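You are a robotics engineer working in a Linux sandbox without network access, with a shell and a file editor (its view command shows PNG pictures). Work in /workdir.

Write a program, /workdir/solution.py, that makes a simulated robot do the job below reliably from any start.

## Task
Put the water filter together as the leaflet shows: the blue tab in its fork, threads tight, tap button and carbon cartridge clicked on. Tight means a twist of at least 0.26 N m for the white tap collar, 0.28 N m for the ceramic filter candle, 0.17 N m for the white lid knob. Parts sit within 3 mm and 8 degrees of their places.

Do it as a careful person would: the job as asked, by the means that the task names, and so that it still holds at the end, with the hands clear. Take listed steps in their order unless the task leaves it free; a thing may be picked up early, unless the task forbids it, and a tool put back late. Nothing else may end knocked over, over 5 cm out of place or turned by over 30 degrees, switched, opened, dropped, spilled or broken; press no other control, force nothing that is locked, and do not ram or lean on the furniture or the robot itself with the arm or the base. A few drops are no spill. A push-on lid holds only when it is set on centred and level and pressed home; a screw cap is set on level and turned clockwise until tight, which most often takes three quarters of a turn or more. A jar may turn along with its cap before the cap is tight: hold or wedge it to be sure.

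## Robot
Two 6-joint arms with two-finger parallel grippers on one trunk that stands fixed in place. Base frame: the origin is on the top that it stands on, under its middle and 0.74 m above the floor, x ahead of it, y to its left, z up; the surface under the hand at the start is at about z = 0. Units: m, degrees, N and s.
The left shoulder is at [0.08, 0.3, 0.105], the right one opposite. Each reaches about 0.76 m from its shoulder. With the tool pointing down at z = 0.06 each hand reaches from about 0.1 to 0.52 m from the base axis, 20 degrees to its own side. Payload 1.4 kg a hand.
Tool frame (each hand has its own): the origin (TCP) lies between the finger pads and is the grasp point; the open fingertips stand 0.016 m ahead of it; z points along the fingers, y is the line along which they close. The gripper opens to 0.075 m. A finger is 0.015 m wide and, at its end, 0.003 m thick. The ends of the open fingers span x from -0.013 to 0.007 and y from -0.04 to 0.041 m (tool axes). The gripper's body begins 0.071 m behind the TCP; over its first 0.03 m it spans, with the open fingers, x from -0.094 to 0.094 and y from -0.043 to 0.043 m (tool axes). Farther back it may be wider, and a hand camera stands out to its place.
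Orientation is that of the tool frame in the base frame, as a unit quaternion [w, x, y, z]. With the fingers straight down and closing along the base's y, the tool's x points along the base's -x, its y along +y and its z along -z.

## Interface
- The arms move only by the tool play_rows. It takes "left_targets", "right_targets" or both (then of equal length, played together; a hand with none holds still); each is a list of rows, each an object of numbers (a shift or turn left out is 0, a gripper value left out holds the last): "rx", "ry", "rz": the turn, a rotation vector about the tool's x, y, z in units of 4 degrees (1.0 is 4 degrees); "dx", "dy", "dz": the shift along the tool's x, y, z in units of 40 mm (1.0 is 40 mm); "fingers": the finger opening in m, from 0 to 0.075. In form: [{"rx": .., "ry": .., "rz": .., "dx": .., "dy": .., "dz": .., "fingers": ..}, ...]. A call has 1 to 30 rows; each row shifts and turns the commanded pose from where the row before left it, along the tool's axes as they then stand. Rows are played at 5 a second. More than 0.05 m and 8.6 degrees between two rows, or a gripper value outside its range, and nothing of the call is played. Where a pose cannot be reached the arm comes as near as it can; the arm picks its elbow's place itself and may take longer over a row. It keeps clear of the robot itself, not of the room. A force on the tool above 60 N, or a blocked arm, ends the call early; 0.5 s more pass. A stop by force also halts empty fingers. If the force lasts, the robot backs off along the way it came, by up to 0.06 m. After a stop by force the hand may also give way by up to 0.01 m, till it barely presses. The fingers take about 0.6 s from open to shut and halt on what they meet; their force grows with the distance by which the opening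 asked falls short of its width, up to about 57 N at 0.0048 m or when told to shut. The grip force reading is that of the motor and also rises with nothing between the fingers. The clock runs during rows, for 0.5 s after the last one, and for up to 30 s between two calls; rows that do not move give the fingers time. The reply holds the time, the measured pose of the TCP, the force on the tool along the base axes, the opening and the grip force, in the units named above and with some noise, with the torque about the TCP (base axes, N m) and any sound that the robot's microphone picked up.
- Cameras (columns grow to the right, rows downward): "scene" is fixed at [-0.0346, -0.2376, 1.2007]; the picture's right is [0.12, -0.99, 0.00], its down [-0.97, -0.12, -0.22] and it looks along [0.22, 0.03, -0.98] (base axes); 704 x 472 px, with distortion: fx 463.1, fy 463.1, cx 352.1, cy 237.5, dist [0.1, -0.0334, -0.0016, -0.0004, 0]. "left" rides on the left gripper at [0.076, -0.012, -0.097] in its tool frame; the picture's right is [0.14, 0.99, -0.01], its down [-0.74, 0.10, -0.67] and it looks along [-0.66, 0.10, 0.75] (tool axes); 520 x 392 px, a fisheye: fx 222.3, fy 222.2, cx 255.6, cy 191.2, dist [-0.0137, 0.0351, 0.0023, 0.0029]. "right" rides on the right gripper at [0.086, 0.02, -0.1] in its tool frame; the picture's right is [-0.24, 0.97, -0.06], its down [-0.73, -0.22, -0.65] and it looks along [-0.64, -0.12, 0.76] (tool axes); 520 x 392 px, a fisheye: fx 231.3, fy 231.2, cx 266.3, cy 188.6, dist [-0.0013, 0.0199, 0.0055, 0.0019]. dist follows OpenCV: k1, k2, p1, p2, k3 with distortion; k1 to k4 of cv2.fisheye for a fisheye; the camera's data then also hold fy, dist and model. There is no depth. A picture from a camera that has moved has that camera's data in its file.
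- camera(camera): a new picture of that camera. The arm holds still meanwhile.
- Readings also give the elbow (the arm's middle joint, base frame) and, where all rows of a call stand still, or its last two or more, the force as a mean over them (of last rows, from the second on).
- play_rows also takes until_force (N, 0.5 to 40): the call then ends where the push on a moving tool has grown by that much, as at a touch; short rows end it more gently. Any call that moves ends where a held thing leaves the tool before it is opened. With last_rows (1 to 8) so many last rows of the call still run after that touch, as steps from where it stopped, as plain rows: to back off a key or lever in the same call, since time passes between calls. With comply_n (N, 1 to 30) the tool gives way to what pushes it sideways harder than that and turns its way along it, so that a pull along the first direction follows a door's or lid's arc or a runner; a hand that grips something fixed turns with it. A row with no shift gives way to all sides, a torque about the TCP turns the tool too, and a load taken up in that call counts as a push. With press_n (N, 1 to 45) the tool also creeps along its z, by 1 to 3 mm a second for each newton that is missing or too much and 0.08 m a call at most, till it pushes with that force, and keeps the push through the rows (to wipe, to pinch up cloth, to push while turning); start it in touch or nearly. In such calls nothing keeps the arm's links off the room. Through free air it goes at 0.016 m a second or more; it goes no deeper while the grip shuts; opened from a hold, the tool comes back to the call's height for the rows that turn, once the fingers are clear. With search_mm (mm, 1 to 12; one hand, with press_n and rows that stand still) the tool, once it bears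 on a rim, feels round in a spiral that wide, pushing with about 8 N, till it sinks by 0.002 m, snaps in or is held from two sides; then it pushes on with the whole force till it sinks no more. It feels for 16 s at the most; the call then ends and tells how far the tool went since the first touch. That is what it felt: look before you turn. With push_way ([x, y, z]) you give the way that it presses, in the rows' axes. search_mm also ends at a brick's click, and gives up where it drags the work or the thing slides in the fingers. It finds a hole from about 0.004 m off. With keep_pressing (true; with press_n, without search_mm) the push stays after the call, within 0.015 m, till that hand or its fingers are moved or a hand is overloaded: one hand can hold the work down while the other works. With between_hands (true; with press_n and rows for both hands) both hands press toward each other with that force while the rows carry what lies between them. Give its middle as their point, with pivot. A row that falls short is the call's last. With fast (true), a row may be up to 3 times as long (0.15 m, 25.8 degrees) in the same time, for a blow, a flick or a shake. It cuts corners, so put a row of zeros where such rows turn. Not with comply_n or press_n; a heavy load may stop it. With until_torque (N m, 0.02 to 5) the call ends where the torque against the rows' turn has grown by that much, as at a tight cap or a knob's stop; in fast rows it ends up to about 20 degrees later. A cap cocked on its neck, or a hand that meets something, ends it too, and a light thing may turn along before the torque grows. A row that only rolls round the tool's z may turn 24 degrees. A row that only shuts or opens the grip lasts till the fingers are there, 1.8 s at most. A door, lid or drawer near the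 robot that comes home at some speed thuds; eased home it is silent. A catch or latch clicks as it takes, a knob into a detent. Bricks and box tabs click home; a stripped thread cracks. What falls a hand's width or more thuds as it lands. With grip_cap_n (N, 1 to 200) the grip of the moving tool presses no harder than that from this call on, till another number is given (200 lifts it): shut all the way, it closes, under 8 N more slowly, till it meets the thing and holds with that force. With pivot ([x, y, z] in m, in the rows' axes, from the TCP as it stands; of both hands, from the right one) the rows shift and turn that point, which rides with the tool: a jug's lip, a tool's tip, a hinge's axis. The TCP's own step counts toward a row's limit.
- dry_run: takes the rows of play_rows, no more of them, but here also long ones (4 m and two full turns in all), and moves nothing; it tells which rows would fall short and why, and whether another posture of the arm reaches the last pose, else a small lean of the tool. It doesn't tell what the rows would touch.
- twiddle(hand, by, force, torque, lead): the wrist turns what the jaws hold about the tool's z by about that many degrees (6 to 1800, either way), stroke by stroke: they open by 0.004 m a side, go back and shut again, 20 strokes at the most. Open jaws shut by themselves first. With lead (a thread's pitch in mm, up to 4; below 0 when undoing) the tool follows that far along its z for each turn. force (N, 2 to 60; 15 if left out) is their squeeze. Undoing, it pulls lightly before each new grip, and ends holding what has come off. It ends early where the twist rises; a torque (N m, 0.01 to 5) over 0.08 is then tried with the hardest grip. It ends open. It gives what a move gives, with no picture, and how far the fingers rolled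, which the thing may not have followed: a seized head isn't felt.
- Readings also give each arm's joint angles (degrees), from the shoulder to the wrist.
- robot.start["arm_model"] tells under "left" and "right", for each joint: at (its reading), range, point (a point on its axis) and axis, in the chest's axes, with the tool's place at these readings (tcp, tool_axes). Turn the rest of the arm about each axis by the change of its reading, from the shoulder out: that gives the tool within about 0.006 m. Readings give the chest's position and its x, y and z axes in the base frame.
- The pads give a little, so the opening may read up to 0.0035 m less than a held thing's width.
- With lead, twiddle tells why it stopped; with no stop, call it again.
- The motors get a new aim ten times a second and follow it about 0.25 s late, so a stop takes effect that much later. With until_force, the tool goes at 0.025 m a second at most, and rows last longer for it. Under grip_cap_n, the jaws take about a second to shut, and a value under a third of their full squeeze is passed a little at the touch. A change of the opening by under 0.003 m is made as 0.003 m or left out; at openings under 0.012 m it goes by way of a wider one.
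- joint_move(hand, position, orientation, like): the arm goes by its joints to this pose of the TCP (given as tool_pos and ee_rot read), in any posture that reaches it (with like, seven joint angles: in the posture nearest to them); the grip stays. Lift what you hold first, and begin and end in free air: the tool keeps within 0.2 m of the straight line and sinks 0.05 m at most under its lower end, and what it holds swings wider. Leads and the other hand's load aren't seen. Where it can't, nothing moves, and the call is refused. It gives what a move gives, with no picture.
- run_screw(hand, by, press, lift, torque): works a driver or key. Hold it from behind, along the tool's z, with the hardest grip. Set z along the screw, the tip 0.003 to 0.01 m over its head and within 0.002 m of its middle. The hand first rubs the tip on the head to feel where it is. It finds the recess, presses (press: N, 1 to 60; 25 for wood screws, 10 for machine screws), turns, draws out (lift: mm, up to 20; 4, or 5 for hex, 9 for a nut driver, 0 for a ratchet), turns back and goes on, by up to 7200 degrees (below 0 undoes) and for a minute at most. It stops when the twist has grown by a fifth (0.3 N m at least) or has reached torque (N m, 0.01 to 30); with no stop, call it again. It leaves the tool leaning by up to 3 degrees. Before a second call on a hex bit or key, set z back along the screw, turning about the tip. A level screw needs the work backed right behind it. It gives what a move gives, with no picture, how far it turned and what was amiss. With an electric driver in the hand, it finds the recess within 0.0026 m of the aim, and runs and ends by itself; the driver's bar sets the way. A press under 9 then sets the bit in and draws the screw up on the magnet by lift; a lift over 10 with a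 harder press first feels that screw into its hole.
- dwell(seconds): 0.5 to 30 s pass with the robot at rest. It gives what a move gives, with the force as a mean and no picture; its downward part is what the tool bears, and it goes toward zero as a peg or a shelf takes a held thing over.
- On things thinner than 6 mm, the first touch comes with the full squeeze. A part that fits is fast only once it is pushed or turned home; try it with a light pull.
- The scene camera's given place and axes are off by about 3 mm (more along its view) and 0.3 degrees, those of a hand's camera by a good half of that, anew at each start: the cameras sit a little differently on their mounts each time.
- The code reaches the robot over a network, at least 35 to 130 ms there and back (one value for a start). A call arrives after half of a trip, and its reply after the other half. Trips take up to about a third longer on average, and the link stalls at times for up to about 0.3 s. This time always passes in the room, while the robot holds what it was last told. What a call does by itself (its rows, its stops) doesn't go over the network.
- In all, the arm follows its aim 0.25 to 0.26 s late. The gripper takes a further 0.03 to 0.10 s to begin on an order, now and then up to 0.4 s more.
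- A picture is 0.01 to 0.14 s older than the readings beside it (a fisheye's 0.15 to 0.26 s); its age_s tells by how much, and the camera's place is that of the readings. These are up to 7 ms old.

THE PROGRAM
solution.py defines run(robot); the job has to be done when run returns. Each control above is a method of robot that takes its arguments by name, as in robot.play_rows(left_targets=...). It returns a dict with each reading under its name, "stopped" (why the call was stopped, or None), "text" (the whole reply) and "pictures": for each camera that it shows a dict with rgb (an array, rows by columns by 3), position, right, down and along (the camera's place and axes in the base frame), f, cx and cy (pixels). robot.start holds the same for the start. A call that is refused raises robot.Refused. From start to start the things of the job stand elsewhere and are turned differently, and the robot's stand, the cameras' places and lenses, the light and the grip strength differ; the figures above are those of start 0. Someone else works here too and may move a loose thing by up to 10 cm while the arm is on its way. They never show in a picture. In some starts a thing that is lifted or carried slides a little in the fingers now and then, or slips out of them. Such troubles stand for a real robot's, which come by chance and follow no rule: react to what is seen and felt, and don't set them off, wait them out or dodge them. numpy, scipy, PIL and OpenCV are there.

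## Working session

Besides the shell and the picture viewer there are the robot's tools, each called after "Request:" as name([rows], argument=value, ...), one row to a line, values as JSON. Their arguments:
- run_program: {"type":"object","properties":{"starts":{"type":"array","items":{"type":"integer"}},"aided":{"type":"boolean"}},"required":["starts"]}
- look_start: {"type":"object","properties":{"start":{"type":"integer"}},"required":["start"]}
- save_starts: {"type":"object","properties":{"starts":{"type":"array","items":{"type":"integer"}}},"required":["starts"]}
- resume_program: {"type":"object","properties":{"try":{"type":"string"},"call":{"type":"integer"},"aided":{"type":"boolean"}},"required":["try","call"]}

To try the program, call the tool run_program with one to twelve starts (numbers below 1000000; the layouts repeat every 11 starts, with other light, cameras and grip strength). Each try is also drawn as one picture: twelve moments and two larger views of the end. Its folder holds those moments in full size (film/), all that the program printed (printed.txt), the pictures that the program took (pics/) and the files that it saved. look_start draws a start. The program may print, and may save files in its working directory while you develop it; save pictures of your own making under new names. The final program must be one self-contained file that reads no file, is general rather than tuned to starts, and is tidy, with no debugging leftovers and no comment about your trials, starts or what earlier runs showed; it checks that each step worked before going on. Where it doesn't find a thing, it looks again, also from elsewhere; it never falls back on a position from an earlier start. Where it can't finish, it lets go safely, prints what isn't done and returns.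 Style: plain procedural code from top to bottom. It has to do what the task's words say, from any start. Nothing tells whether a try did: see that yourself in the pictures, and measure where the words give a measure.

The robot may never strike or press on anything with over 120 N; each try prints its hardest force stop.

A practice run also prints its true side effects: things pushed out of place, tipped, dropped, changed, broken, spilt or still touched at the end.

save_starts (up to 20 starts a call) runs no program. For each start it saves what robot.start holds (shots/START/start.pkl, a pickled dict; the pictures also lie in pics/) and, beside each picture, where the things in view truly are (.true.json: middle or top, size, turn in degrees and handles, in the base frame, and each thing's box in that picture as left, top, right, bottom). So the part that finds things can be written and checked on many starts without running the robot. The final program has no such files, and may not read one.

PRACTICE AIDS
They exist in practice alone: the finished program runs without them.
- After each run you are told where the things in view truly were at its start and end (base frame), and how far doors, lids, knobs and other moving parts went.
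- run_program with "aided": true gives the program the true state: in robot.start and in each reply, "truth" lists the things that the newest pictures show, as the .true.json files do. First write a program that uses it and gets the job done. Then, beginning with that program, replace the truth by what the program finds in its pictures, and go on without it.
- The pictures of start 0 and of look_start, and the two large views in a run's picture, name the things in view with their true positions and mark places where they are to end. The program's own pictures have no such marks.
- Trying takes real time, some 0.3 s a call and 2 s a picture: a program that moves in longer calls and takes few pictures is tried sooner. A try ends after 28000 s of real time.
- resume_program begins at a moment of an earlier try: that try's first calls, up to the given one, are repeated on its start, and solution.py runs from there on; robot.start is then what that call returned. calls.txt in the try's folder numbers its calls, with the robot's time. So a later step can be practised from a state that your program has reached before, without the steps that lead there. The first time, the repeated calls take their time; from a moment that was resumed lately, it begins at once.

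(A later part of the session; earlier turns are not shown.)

Request:
run_program(starts=[45,28,53,35,18,46,54,38,36,30,44,59], aided=true)

```text
start 45: the program ran to its end; ended at 71 s after 41 calls; force stops 0; side effects: none; picture: runs/067_start45/film.png
truly, at the start (base frame, m): filter base middle [0.375, -0.085, 0.055], turned -92.0 degrees; red tap seal middle [0.402, -0.522, -0.007], turned -153.0 degrees; mineral stone cartridge middle [0.315, 0.079, 0.011], turned -59.0 degrees; candle deck middle [0.494, 0.333, 0.013], turned -74.0 degrees; black rubber washer middle [0.318, -0.426, -0.007], turned -156.0 degrees; blue mesh sleeve middle [0.539, 0.001, 0.025], turned -160.0 degrees; black rubber washer middle [0.121, 0.121, -0.007], turned 76.0 degrees; blue mesh sleeve middle [0.228, -0.465, 0.025], turned 158.0 degrees; black rubber washer middle [0.189, -0.243, -0.007], turned 2.0 degrees; blue mesh sleeve middle [0.496, -0.498, 0.025], turned 3.0 degrees; clear upper tank middle [0.477, 0.133, 0.049], turned -70.0 degrees; blue filter lid middle [0.481, -0.332, 0.014], turned -141.0 degrees; white tap collar middle [0.118, 0.215, 0.001], turned 51.0 degrees; blue tap button middle [0.26, 0.262, 0.0], turned -105.0 degrees; black carbon cartridge middle [0.263, 0.35, 0.005], turned 139.0 degrees; ceramic filter candle middle [0.154, -0.406, 0.009], turned -76.0 degrees
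truly, at the end (base frame, m): filter base middle [0.375, -0.085, 0.055], turned -92.0 degrees; red tap seal middle [0.402, -0.522, -0.007], turned -153.0 degrees; mineral stone cartridge middle [0.315, 0.079, 0.011], turned -59.0 degrees; candle deck middle [0.494, 0.333, 0.013], turned -74.0 degrees; black rubber washer middle [0.318, -0.426, -0.007], turned -156.0 degrees; blue mesh sleeve middle [0.539, 0.001, 0.025], turned -160.0 degrees; blue mesh sleeve middle [0.228, -0.465, 0.025], turned 158.0 degrees; black rubber washer middle [0.189, -0.243, -0.007], turned 2.0 degrees; blue mesh sleeve middle [0.496, -0.498, 0.025], turned 3.0 degrees; clear upper tank middle [0.477, 0.133, 0.049], turned -70.0 degrees; blue filter lid middle [0.481, -0.332, 0.014], turned -141.0 degrees; white tap collar middle [0.118, 0.215, 0.001], turned 51.0 degrees; blue tap button middle [0.26, 0.262, 0.0], turned -105.0 degrees; black carbon cartridge middle [0.263, 0.35, 0.005], turned 139.0 degrees; ceramic filter candle middle [0.154, -0.406, 0.009], turned -76.0 degrees; ceramic filter candle middle [0.539, -0.126, 0.009], turned 68.0 degrees

start 28: the program ran to its end; ended at 72 s after 41 calls; force stops 0; side effects: none; picture: runs/067_start28/film.png
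truly, at the start (base frame, m): filter base middle [0.341, -0.016, 0.061], turned -78.0 degrees; red tap seal middle [0.172, -0.004, 0.001], turned -61.0 degrees; tap spindle middle [0.271, 0.136, 0.028], turned -157.0 degrees; mineral stone cartridge middle [0.338, 0.214, 0.018], turned -98.0 degrees; candle deck middle [0.508, 0.499, 0.021], turned -87.0 degrees; black rubber washer middle [0.202, 0.152, 0.001], turned -155.0 degrees; blue mesh sleeve middle [0.308, 0.333, 0.032], turned -130.0 degrees; black rubber washer middle [0.263, -0.179, 0.001], turned 176.0 degrees; blue mesh sleeve middle [0.369, -0.424, 0.032], turned 19.0 degrees; black rubber washer middle [0.207, -0.149, 0.001], turned -65.0 degrees; blue mesh sleeve middle [0.205, -0.398, 0.032], turned 137.0 degrees; clear upper tank middle [0.486, 0.231, 0.055], turned 175.0 degrees; blue filter lid middle [0.454, -0.236, 0.022], turned -30.0 degrees; white tap collar middle [0.354, 0.283, 0.009], turned -110.0 degrees; blue tap button middle [0.152, 0.076, 0.008], turned -144.0 degrees; black carbon cartridge middle [0.146, 0.404, 0.013], turned -171.0 degrees
truly, at the end (base frame, m): filter base middle [0.341, -0.016, 0.061], turned -78.0 degrees; tap spindle middle [0.271, 0.136, 0.028], turned -157.0 degrees; mineral stone cartridge middle [0.338, 0.214, 0.018], turned -98.0 degrees; candle deck middle [0.508, 0.499, 0.021], turned -87.0 degrees; black rubber washer middle [0.202, 0.152, 0.001], turned -155.0 degrees; blue mesh sleeve middle [0.308, 0.333, 0.032], turned -130.0 degrees; blue mesh sleeve middle [0.369, -0.424, 0.032], turned 19.0 degrees; clear upper tank middle [0.486, 0.231, 0.055], turned 175.0 degrees; blue filter lid middle [0.454, -0.236, 0.022], turned -30.0 degrees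; white tap collar middle [0.354, 0.283, 0.009], turned -110.0 degrees; blue tap button middle [0.152, 0.076, 0.008], turned -144.0 degrees; black carbon cartridge middle [0.146, 0.404, 0.013], turned -171.0 degrees; ceramic filter candle middle [0.501, -0.052, 0.017], turned -142.0 degrees; ceramic filter candle middle [0.5, 0.055, 0.017], turned -113.0 degrees; white lid knob middle [0.142, 0.293, 0.013], turned -165.0 degrees; white switch module middle [0.209, -0.581, 0.017], turned -76.0 degrees

start 53: the program ran to its end; ended at 74 s after 41 calls; force stops 0; side effects: none; picture: runs/067_start53/film.png
truly, at the start (base frame, m): filter base middle [0.312, 0.231, 0.054], turned -95.0 degrees; red tap seal middle [0.505, 0.275, -0.005], turned 63.0 degrees; tap spindle middle [0.514, 0.3, 0.021], turned -86.0 degrees; mineral stone cartridge middle [0.254, 0.499, 0.011], turned 105.0 degrees; candle deck middle [0.44, -0.009, 0.014], turned -83.0 degrees; black rubber washer middle [0.133, 0.077, -0.005], turned 144.0 degrees; blue mesh sleeve middle [0.001, 0.432, 0.026], turned 17.0 degrees; black rubber washer middle [0.089, -0.144, -0.005], turned -133.0 degrees; blue mesh sleeve middle [0.267, -0.111, 0.026], turned 35.0 degrees; black rubber washer middle [0.154, -0.041, -0.005], turned 17.0 degrees; blue mesh sleeve middle [0.575, -0.154, 0.026], turned -46.0 degrees; clear upper tank middle [0.413, 0.429, 0.048], turned -100.0 degrees; blue filter lid middle [0.515, 0.69, 0.015], turned -47.0 degrees; white tap collar middle [0.18, 0.519, 0.002], turned 179.0 degrees; blue tap button middle [0.263, 0.378, 0.001], turned -179.0 degrees; black carbon cartridge middle [0.158, 0.627, 0.006], turned -75.0 degrees
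truly, at the end (base frame, m): filter base middle [0.312, 0.231, 0.054], turned -95.0 degrees; red tap seal middle [0.505, 0.275, -0.005], turned 63.0 degrees; tap spindle middle [0.514, 0.3, 0.021], turned -86.0 degrees; mineral stone cartridge middle [0.254, 0.499, 0.011], turned 105.0 degrees; candle deck middle [0.44, -0.009, 0.014], turned -83.0 degrees; black rubber washer middle [0.133, 0.077, -0.005], turned 144.0 degrees; blue mesh sleeve middle [0.001, 0.432, 0.026], turned 17.0 degrees; blue mesh sleeve middle [0.267, -0.111, 0.026], turned 35.0 degrees; black rubber washer middle [0.154, -0.041, -0.005], turned 17.0 degrees; blue mesh sleeve middle [0.575, -0.154, 0.026], turned -46.0 degrees; clear upper tank middle [0.413, 0.429, 0.048], turned -100.0 degrees; blue filter lid middle [0.515, 0.69, 0.015], turned -47.0 degrees; white tap collar middle [0.18, 0.519, 0.002], turned 179.0 degrees; blue tap button middle [0.263, 0.378, 0.001], turned -179.0 degrees; black carbon cartridge middle [0.158, 0.627, 0.006], turned -75.0 degrees; ceramic filter candle middle [0.343, -0.151, 0.01], turned 98.0 degrees

start 35: the program ran to its end; ended at 72 s after 41 calls; force stops 0; side effects: none; picture: runs/067_start35/film.png
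truly, at the start (base frame, m): filter base middle [0.363, 0.059, 0.055], turned -97.0 degrees; red tap seal middle [0.322, -0.067, -0.001], turned -79.0 degrees; tap spindle middle [0.164, 0.047, 0.024], turned 4.0 degrees; mineral stone cartridge middle [0.503, 0.117, 0.015], turned -28.0 degrees; candle deck middle [0.465, -0.134, 0.017], turned -71.0 degrees; black rubber washer middle [0.287, -0.167, -0.001], turned 15.0 degrees; blue mesh sleeve middle [0.109, 0.188, 0.028], turned 135.0 degrees; black rubber washer middle [0.173, -0.008, -0.001], turned -139.0 degrees; blue mesh sleeve middle [0.278, -0.311, 0.028], turned 27.0 degrees; black rubber washer middle [0.255, -0.23, -0.001], turned -100.0 degrees; blue mesh sleeve middle [0.101, -0.067, 0.028], turned 83.0 degrees; clear upper tank middle [0.425, 0.285, 0.049], turned -77.0 degrees; blue filter lid middle [0.645, 0.426, 0.018], turned -172.0 degrees; blue tap button middle [0.23, 0.219, 0.005], turned -95.0 degrees; black carbon cartridge middle [0.389, 0.541, 0.01], turned -3.0 degrees; ceramic filter candle middle [0.551, -0.01, 0.014], turned 162.0 degrees
truly, at the end (base frame, m): filter base middle [0.363, 0.059, 0.055], turned -97.0 degrees; red tap seal middle [0.322, -0.067, -0.001], turned -79.0 degrees; tap spindle middle [0.164, 0.047, 0.024], turned 4.0 degrees; mineral stone cartridge middle [0.503, 0.117, 0.015], turned -28.0 degrees; candle deck middle [0.465, -0.134, 0.017], turned -71.0 degrees; black rubber washer middle [0.287, -0.167, -0.001], turned 15.0 degrees; blue mesh sleeve middle [0.109, 0.188, 0.028], turned 135.0 degrees; blue mesh sleeve middle [0.278, -0.311, 0.028], turned 27.0 degrees; black rubber washer middle [0.255, -0.23, -0.001], turned -100.0 degrees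; clear upper tank middle [0.425, 0.285, 0.049], turned -77.0 degrees; blue filter lid middle [0.645, 0.426, 0.018], turned -172.0 degrees; white tap collar middle [0.092, 0.417, 0.006], turned 143.0 degrees; blue tap button middle [0.23, 0.219, 0.005], turned -95.0 degrees; black carbon cartridge middle [0.389, 0.541, 0.01], turned -3.0 degrees; ceramic filter candle middle [0.551, -0.01, 0.014], turned 162.0 degrees; ceramic filter candle middle [0.448, -0.285, 0.014], turned -167.0 degrees

start 18: the program ran to its end; ended at 72 s after 41 calls; force stops 0; side effects: none; picture: runs/067_start18/film.png
truly, at the start (base frame, m): filter base middle [0.366, 0.205, 0.061], turned -110.0 degrees; red tap seal middle [0.138, 0.043, 0.0], turned -23.0 degrees; tap spindle middle [0.492, 0.26, 0.028], turned 59.0 degrees; mineral stone cartridge middle [0.135, 0.426, 0.017], turned -68.0 degrees; candle deck middle [0.456, -0.036, 0.02], turned -99.0 degrees; black rubber washer middle [0.228, 0.446, 0.0], turned 98.0 degrees; blue mesh sleeve middle [0.394, 0.592, 0.032], turned 59.0 degrees; black rubber washer middle [0.457, -0.215, 0.0], turned 81.0 degrees; blue mesh sleeve middle [0.267, -0.164, 0.032], turned -127.0 degrees; black rubber washer middle [0.336, 0.021, 0.0], turned -161.0 degrees; blue mesh sleeve middle [0.189, -0.253, 0.032], turned -16.0 degrees; clear upper tank middle [0.491, 0.39, 0.055], turned -95.0 degrees; blue filter lid middle [0.689, 0.572, 0.021], turned -67.0 degrees; white tap collar middle [0.308, 0.3, 0.008], turned -58.0 degrees; blue tap button middle [0.167, 0.339, 0.007], turned 124.0 degrees; black carbon cartridge middle [0.259, 0.62, 0.012], turned -8.0 degrees
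truly, at the end (base frame, m): filter base middle [0.366, 0.205, 0.061], turned -110.0 degrees; red tap seal middle [0.138, 0.043, 0.0], turned -23.0 degrees; tap spindle middle [0.492, 0.26, 0.028], turned 59.0 degrees; mineral stone cartridge middle [0.135, 0.426, 0.017], turned -68.0 degrees; candle deck middle [0.456, -0.036, 0.02], turned -99.0 degrees; black rubber washer middle [0.228, 0.446, 0.0], turned 98.0 degrees; blue mesh sleeve middle [0.394, 0.592, 0.032], turned 59.0 degrees; black rubber washer middle [0.457, -0.215, 0.0], turned 81.0 degrees; blue mesh sleeve middle [0.267, -0.164, 0.032], turned -127.0 degrees; black rubber washer middle [0.336, 0.021, 0.0], turned -161.0 degrees; blue mesh sleeve middle [0.189, -0.253, 0.032], turned -16.0 degrees; clear upper tank middle [0.491, 0.39, 0.055], turned -95.0 degrees; blue filter lid middle [0.689, 0.572, 0.021], turned -67.0 degrees; white tap collar middle [0.308, 0.3, 0.008], turned -58.0 degrees; blue tap button middle [0.167, 0.339, 0.007], turned 124.0 degrees; black carbon cartridge middle [0.259, 0.62, 0.012], turned -8.0 degrees

start 46: the program ran to its end; ended at 72 s after 41 calls; force stops 0; side effects: none; picture: runs/067_start46/film.png
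truly, at the start (base frame, m): filter base middle [0.363, 0.059, 0.055], turned -97.0 degrees; red tap seal middle [0.322, -0.067, -0.001], turned -79.0 degrees; tap spindle middle [0.164, 0.047, 0.024], turned 4.0 degrees; mineral stone cartridge middle [0.503, 0.117, 0.015], turned -28.0 degrees; candle deck middle [0.465, -0.134, 0.017], turned -71.0 degrees; black rubber washer middle [0.287, -0.167, -0.001], turned 15.0 degrees; blue mesh sleeve middle [0.109, 0.188, 0.028], turned 135.0 degrees; black rubber washer middle [0.173, -0.008, -0.001], turned -139.0 degrees; blue mesh sleeve middle [0.278, -0.311, 0.028], turned 27.0 degrees; black rubber washer middle [0.255, -0.23, -0.001], turned -100.0 degrees; blue mesh sleeve middle [0.101, -0.067, 0.028], turned 83.0 degrees; clear upper tank middle [0.425, 0.285, 0.049], turned -77.0 degrees; blue filter lid middle [0.645, 0.426, 0.018], turned -172.0 degrees; white tap collar middle [0.092, 0.417, 0.006], turned 143.0 degrees; blue tap button middle [0.23, 0.219, 0.005], turned -95.0 degrees; black carbon cartridge middle [0.389, 0.541, 0.01], turned -3.0 degrees
truly, at the end (base frame, m): filter base middle [0.363, 0.059, 0.055], turned -97.0 degrees; red tap seal middle [0.322, -0.067, -0.001], turned -79.0 degrees; mineral stone cartridge middle [0.503, 0.117, 0.015], turned -28.0 degrees; candle deck middle [0.465, -0.134, 0.017], turned -71.0 degrees; black rubber washer middle [0.287, -0.167, -0.001], turned 15.0 degrees; blue mesh sleeve middle [0.109, 0.188, 0.028], turned 135.0 degrees; blue mesh sleeve middle [0.278, -0.311, 0.028], turned 27.0 degrees; black rubber washer middle [0.255, -0.23, -0.001], turned -100.0 degrees; blue mesh sleeve middle [0.101, -0.067, 0.028], turned 83.0 degrees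; clear upper tank middle [0.425, 0.285, 0.049], turned -77.0 degrees; blue filter lid middle [0.645, 0.426, 0.018], turned -172.0 degrees; white tap collar middle [0.092, 0.417, 0.006], turned 143.0 degrees; blue tap button middle [0.23, 0.219, 0.005], turned -95.0 degrees; black carbon cartridge middle [0.389, 0.541, 0.01], turned -3.0 degrees; ceramic filter candle middle [0.551, -0.01, 0.014], turned 162.0 degrees; ceramic filter candle middle [0.448, -0.285, 0.014], turned -167.0 degrees

start 54: the program ran to its end; ended at 73 s after 41 calls; force stops 0; side effects: none; picture: runs/067_start54/film.png
truly, at the start (base frame, m): filter base middle [0.336, 0.236, 0.058], turned -80.0 degrees; red tap seal middle [0.481, 0.26, -0.001], turned -37.0 degrees; tap spindle middle [0.328, -0.095, 0.025], turned 177.0 degrees; mineral stone cartridge middle [0.345, 0.61, 0.016], turned 162.0 degrees; candle deck middle [0.482, 0.0, 0.018], turned -86.0 degrees; black rubber washer middle [0.043, 0.608, -0.001], turned 9.0 degrees; blue mesh sleeve middle [0.146, 0.378, 0.029], turned -166.0 degrees; black rubber washer middle [0.145, -0.049, -0.001], turned -22.0 degrees; blue mesh sleeve middle [0.154, 0.009, 0.029], turned -14.0 degrees; black rubber washer middle [0.263, 0.123, -0.001], turned -101.0 degrees; blue mesh sleeve middle [0.143, 0.485, 0.029], turned 6.0 degrees; clear upper tank middle [0.445, 0.497, 0.052], turned -75.0 degrees; blue filter lid middle [0.607, 0.69, 0.019], turned -10.0 degrees; white tap collar middle [0.278, 0.482, 0.006], turned 30.0 degrees; blue tap button middle [0.229, 0.779, 0.005], turned 9.0 degrees; black carbon cartridge middle [0.483, 0.358, 0.011], turned 175.0 degrees
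truly, at the end (base frame, m): filter base middle [0.336, 0.236, 0.058], turned -80.0 degrees; red tap seal middle [0.481, 0.26, -0.001], turned -37.0 degrees; tap spindle middle [0.328, -0.095, 0.025], turned 177.0 degrees; mineral stone cartridge middle [0.345, 0.61, 0.016], turned 162.0 degrees; candle deck middle [0.482, 0.0, 0.018], turned -86.0 degrees; black rubber washer middle [0.043, 0.608, -0.001], turned 9.0 degrees; blue mesh sleeve middle [0.146, 0.378, 0.029], turned -166.0 degrees; black rubber washer middle [0.145, -0.049, -0.001], turned -22.0 degrees; blue mesh sleeve middle [0.154, 0.009, 0.029], turned -14.0 degrees; black rubber washer middle [0.263, 0.123, -0.001], turned -101.0 degrees; blue mesh sleeve middle [0.143, 0.485, 0.029], turned 6.0 degrees; clear upper tank middle [0.445, 0.497, 0.052], turned -75.0 degrees; blue filter lid middle [0.607, 0.69, 0.019], turned -10.0 degrees; white tap collar middle [0.278, 0.482, 0.006], turned 30.0 degrees; blue tap button middle [0.229, 0.779, 0.005], turned 9.0 degrees; black carbon cartridge middle [0.483, 0.358, 0.011], turned 175.0 degrees

start 38: the program ran to its end; ended at 74 s after 41 calls; force stops 0; side effects: none; picture: runs/067_start38/film.png
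truly, at the start (base frame, m): filter base middle [0.354, 0.237, 0.049], turned -97.0 degrees; red tap seal middle [0.479, -0.211, -0.006], turned -123.0 degrees; tap spindle middle [0.309, -0.053, 0.019], turned 138.0 degrees; mineral stone cartridge middle [0.149, 0.233, 0.01], turned -113.0 degrees; candle deck middle [0.622, 0.634, 0.012], turned -89.0 degrees; black rubber washer middle [0.265, 0.102, -0.006], turned -126.0 degrees; black rubber washer middle [0.06, 0.1, -0.006], turned -149.0 degrees; blue mesh sleeve middle [0.338, -0.107, 0.023], turned -107.0 degrees; black rubber washer middle [0.163, 0.151, -0.006], turned 130.0 degrees; blue mesh sleeve middle [0.267, 0.481, 0.023], turned 176.0 degrees; clear upper tank middle [0.559, 0.359, 0.043], turned -90.0 degrees; blue filter lid middle [0.469, -0.062, 0.013], turned 23.0 degrees; white tap collar middle [0.106, 0.527, 0.001], turned -155.0 degrees; blue tap button middle [0.269, 0.558, 0.0], turned -17.0 degrees; black carbon cartridge middle [0.402, 0.625, 0.005], turned -156.0 degrees; ceramic filter candle middle [0.559, 0.208, 0.009], turned 5.0 degrees
truly, at the end (base frame, m): filter base middle [0.354, 0.237, 0.049], turned -97.0 degrees; red tap seal middle [0.479, -0.211, -0.006], turned -123.0 degrees; tap spindle middle [0.309, -0.053, 0.019], turned 138.0 degrees; mineral stone cartridge middle [0.149, 0.233, 0.01], turned -113.0 degrees; candle deck middle [0.622, 0.634, 0.012], turned -89.0 degrees; black rubber washer middle [0.265, 0.102, -0.006], turned -126.0 degrees; blue mesh sleeve middle [0.175, 0.336, 0.023], turned 33.0 degrees; black rubber washer middle [0.06, 0.1, -0.006], turned -149.0 degrees; blue mesh sleeve middle [0.338, -0.107, 0.023], turned -107.0 degrees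; black rubber washer middle [0.163, 0.151, -0.006], turned 130.0 degrees; blue mesh sleeve middle [0.267, 0.481, 0.023], turned 176.0 degrees; clear upper tank middle [0.559, 0.359, 0.043], turned -90.0 degrees; blue filter lid middle [0.469, -0.062, 0.013], turned 23.0 degrees; white tap collar middle [0.106, 0.527, 0.001], turned -155.0 degrees; blue tap button middle [0.269, 0.558, 0.0], turned -17.0 degrees; black carbon cartridge middle [0.402, 0.625, 0.005], turned -156.0 degrees

start 36: the program ran to its end; ended at 73 s after 41 calls; force stops 0; side effects: none; picture: runs/067_start36/film.png
truly, at the start (base frame, m): filter base middle [0.414, -0.049, 0.06], turned -75.0 degrees; tap spindle middle [0.463, -0.379, 0.028], turned 150.0 degrees; mineral stone cartridge middle [0.149, 0.201, 0.018], turned -159.0 degrees; candle deck middle [0.583, 0.403, 0.02], turned -77.0 degrees; black rubber washer middle [0.337, 0.147, 0.001], turned 64.0 degrees; blue mesh sleeve middle [0.384, 0.47, 0.032], turned 106.0 degrees; black rubber washer middle [0.132, -0.417, 0.001], turned 30.0 degrees; blue mesh sleeve middle [0.331, 0.42, 0.032], turned 93.0 degrees; black rubber washer middle [0.308, -0.311, 0.001], turned 119.0 degrees; blue mesh sleeve middle [0.092, -0.127, 0.032], turned -43.0 degrees; clear upper tank middle [0.473, 0.207, 0.054], turned -116.0 degrees; blue filter lid middle [0.447, -0.239, 0.021], turned 84.0 degrees; white tap collar middle [0.253, 0.299, 0.008], turned -9.0 degrees; blue tap button middle [0.156, 0.35, 0.007], turned -50.0 degrees; black carbon cartridge middle [0.391, 0.362, 0.013], turned -98.0 degrees; ceramic filter candle middle [0.332, -0.173, 0.017], turned -96.0 degrees
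truly, at the end (base frame, m): filter base middle [0.414, -0.049, 0.06], turned -75.0 degrees; tap spindle middle [0.463, -0.379, 0.028], turned 150.0 degrees; mineral stone cartridge middle [0.149, 0.201, 0.018], turned -159.0 degrees; candle deck middle [0.583, 0.403, 0.02], turned -77.0 degrees; black rubber washer middle [0.337, 0.147, 0.001], turned 64.0 degrees; blue mesh sleeve middle [0.384, 0.47, 0.032], turned 106.0 degrees; black rubber washer middle [0.132, -0.417, 0.001], turned 30.0 degrees; blue mesh sleeve middle [0.331, 0.42, 0.032], turned 93.0 degrees; black rubber washer middle [0.308, -0.311, 0.001], turned 119.0 degrees; blue mesh sleeve middle [0.092, -0.127, 0.032], turned -43.0 degrees; clear upper tank middle [0.473, 0.207, 0.054], turned -116.0 degrees; blue filter lid middle [0.447, -0.239, 0.021], turned 84.0 degrees; white tap collar middle [0.253, 0.299, 0.008], turned -9.0 degrees; blue tap button middle [0.156, 0.35, 0.007], turned -50.0 degrees; black carbon cartridge middle [0.391, 0.362, 0.013], turned -98.0 degrees; ceramic filter candle middle [0.332, -0.173, 0.017], turned -96.0 degrees

start 30: the program ran to its end; ended at 70 s after 41 calls; force stops 0; side effects: none; picture: runs/067_start30/film.png
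truly, at the start (base frame, m): filter base middle [0.359, 0.028, 0.05], turned -103.0 degrees; red tap seal middle [0.234, -0.375, -0.005], turned -130.0 degrees; tap spindle middle [0.309, 0.198, 0.02], turned 177.0 degrees; mineral stone cartridge middle [0.34, 0.265, 0.01], turned 116.0 degrees; candle deck middle [0.466, -0.165, 0.013], turned -107.0 degrees; black rubber washer middle [0.154, -0.212, -0.005], turned -33.0 degrees; blue mesh sleeve middle [0.273, 0.532, 0.023], turned 3.0 degrees; black rubber washer middle [0.537, -0.065, -0.005], turned 138.0 degrees; blue mesh sleeve middle [0.32, -0.383, 0.023], turned -86.0 degrees; black rubber washer middle [0.567, 0.041, -0.005], turned 94.0 degrees; blue mesh sleeve middle [0.311, -0.281, 0.023], turned -15.0 degrees; clear upper tank middle [0.496, 0.247, 0.044], turned -92.0 degrees; blue filter lid middle [0.569, 0.486, 0.013], turned 12.0 degrees; white tap collar middle [0.166, 0.088, 0.002], turned 109.0 degrees; blue tap button middle [0.329, 0.318, 0.0], turned 132.0 degrees; black carbon cartridge middle [0.329, 0.395, 0.006], turned 162.0 degrees
truly, at the end (base frame, m): filter base middle [0.359, 0.028, 0.05], turned -103.0 degrees; red tap seal middle [0.234, -0.375, -0.005], turned -130.0 degrees; tap spindle middle [0.309, 0.198, 0.02], turned 177.0 degrees; mineral stone cartridge middle [0.34, 0.265, 0.01], turned 116.0 degrees; candle deck middle [0.466, -0.165, 0.013], turned -107.0 degrees; black rubber washer middle [0.154, -0.212, -0.005], turned -33.0 degrees; blue mesh sleeve middle [0.273, 0.532, 0.023], turned 3.0 degrees; black rubber washer middle [0.537, -0.065, -0.005], turned 138.0 degrees; blue mesh sleeve middle [0.32, -0.383, 0.023], turned -86.0 degrees; black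 rubber washer middle [0.567, 0.041, -0.005], turned 94.0 degrees; blue mesh sleeve middle [0.311, -0.281, 0.023], turned -15.0 degrees; clear upper tank middle [0.496, 0.247, 0.044], turned -92.0 degrees; blue filter lid middle [0.569, 0.486, 0.013], turned 12.0 degrees; white tap collar middle [0.166, 0.088, 0.002], turned 109.0 degrees; blue tap button middle [0.329, 0.318, 0.0], turned 132.0 degrees; black carbon cartridge middle [0.329, 0.395, 0.006], turned 162.0 degrees

start 44: the program ran to its end; ended at 71 s after 41 calls; force stops 0; side effects: none; picture: runs/067_start44/film.png
truly, at the start (base frame, m): filter base middle [0.398, -0.194, 0.064], turned -82.0 degrees; red tap seal middle [0.329, -0.494, 0.002], turned -167.0 degrees; tap spindle middle [0.161, 0.115, 0.03], turned 110.0 degrees; mineral stone cartridge middle [0.317, 0.211, 0.02], turned -126.0 degrees; candle deck middle [0.486, -0.393, 0.022], turned -86.0 degrees; black rubber washer middle [0.283, -0.512, 0.002], turned -174.0 degrees; blue mesh sleeve middle [0.151, -0.019, 0.034], turned -142.0 degrees; black rubber washer middle [0.081, -0.131, 0.002], turned 48.0 degrees; blue mesh sleeve middle [0.116, -0.574, 0.034], turned -171.0 degrees; black rubber washer middle [0.034, 0.11, 0.002], turned 176.0 degrees; blue mesh sleeve middle [0.418, -0.643, 0.034], turned -134.0 degrees; clear upper tank middle [0.469, 0.047, 0.058], turned 0.0 degrees; blue filter lid middle [0.427, 0.297, 0.023], turned 59.0 degrees; white tap collar middle [0.213, -0.066, 0.01], turned -69.0 degrees; blue tap button middle [0.363, -0.07, 0.009], turned -110.0 degrees; black carbon cartridge middle [0.29, 0.137, 0.015], turned 42.0 degrees
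truly, at the end (base frame, m): filter base middle [0.398, -0.194, 0.064], turned -82.0 degrees; red tap seal middle [0.329, -0.494, 0.002], turned -167.0 degrees; tap spindle middle [0.161, 0.115, 0.03], turned 110.0 degrees; mineral stone cartridge middle [0.317, 0.211, 0.02], turned -126.0 degrees; candle deck middle [0.486, -0.393, 0.022], turned -86.0 degrees; black rubber washer middle [0.283, -0.512, 0.002], turned -174.0 degrees; blue mesh sleeve middle [0.151, -0.019, 0.034], turned -142.0 degrees; black rubber washer middle [0.081, -0.131, 0.002], turned 48.0 degrees; blue mesh sleeve middle [0.116, -0.574, 0.034], turned -171.0 degrees; black rubber washer middle [0.034, 0.11, 0.002], turned 176.0 degrees; blue mesh sleeve middle [0.418, -0.643, 0.034], turned -134.0 degrees; clear upper tank middle [0.469, 0.047, 0.058], turned 0.0 degrees; blue filter lid middle [0.427, 0.297, 0.023], turned 59.0 degrees; white tap collar middle [0.213, -0.066, 0.01], turned -69.0 degrees; blue tap button middle [0.363, -0.07, 0.009], turned -110.0 degrees; black carbon cartridge middle [0.29, 0.137, 0.015], turned 42.0 degrees

start 59: the program ran to its end; ended at 71 s after 41 calls; force stops 0; side effects: none; picture: runs/067_start59/film.png
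truly, at the start (base frame, m): filter base middle [0.347, 0.131, 0.055], turned -91.0 degrees; red tap seal middle [0.23, 0.504, -0.004], turned 157.0 degrees; tap spindle middle [0.261, 0.635, 0.023], turned -12.0 degrees; mineral stone cartridge middle [0.386, 0.461, 0.013], turned 180.0 degrees; candle deck middle [0.445, -0.06, 0.015], turned -18.0 degrees; black rubber washer middle [0.121, -0.127, -0.004], turned -165.0 degrees; blue mesh sleeve middle [0.159, 0.54, 0.027], turned 58.0 degrees; black rubber washer middle [0.188, 0.046, -0.004], turned 137.0 degrees; blue mesh sleeve middle [0.239, -0.233, 0.027], turned -94.0 degrees; black rubber washer middle [0.352, -0.317, -0.004], turned -153.0 degrees; blue mesh sleeve middle [0.628, -0.153, 0.027], turned -40.0 degrees; clear upper tank middle [0.484, 0.375, 0.049], turned -87.0 degrees; blue filter lid middle [0.441, 0.624, 0.016], turned -83.0 degrees; white tap collar middle [0.361, 0.4, 0.003], turned 71.0 degrees; blue tap button middle [0.232, 0.315, 0.002], turned 1.0 degrees; black carbon cartridge middle [0.343, 0.344, 0.008], turned 21.0 degrees
truly, at the end (base frame, m): filter base middle [0.347, 0.131, 0.055], turned -91.0 degrees; red tap seal middle [0.23, 0.504, -0.004], turned 157.0 degrees; tap spindle middle [0.261, 0.635, 0.023], turned -12.0 degrees; mineral stone cartridge middle [0.386, 0.461, 0.013], turned 180.0 degrees; candle deck middle [0.445, -0.06, 0.015], turned -18.0 degrees; black rubber washer middle [0.121, -0.127, -0.004], turned -165.0 degrees; blue mesh sleeve middle [0.159, 0.54, 0.027], turned 58.0 degrees; black rubber washer middle [0.188, 0.046, -0.004], turned 137.0 degrees; blue mesh sleeve middle [0.239, -0.233, 0.027], turned -94.0 degrees; black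 rubber washer middle [0.352, -0.317, -0.004], turned -153.0 degrees; blue mesh sleeve middle [0.628, -0.153, 0.027], turned -40.0 degrees; clear upper tank middle [0.484, 0.375, 0.049], turned -87.0 degrees; blue filter lid middle [0.441, 0.624, 0.016], turned -83.0 degrees; white tap collar middle [0.361, 0.4, 0.003], turned 71.0 degrees; blue tap button middle [0.232, 0.315, 0.002], turned 1.0 degrees; black carbon cartridge middle [0.343, 0.344, 0.008], turned 21.0 degrees
```

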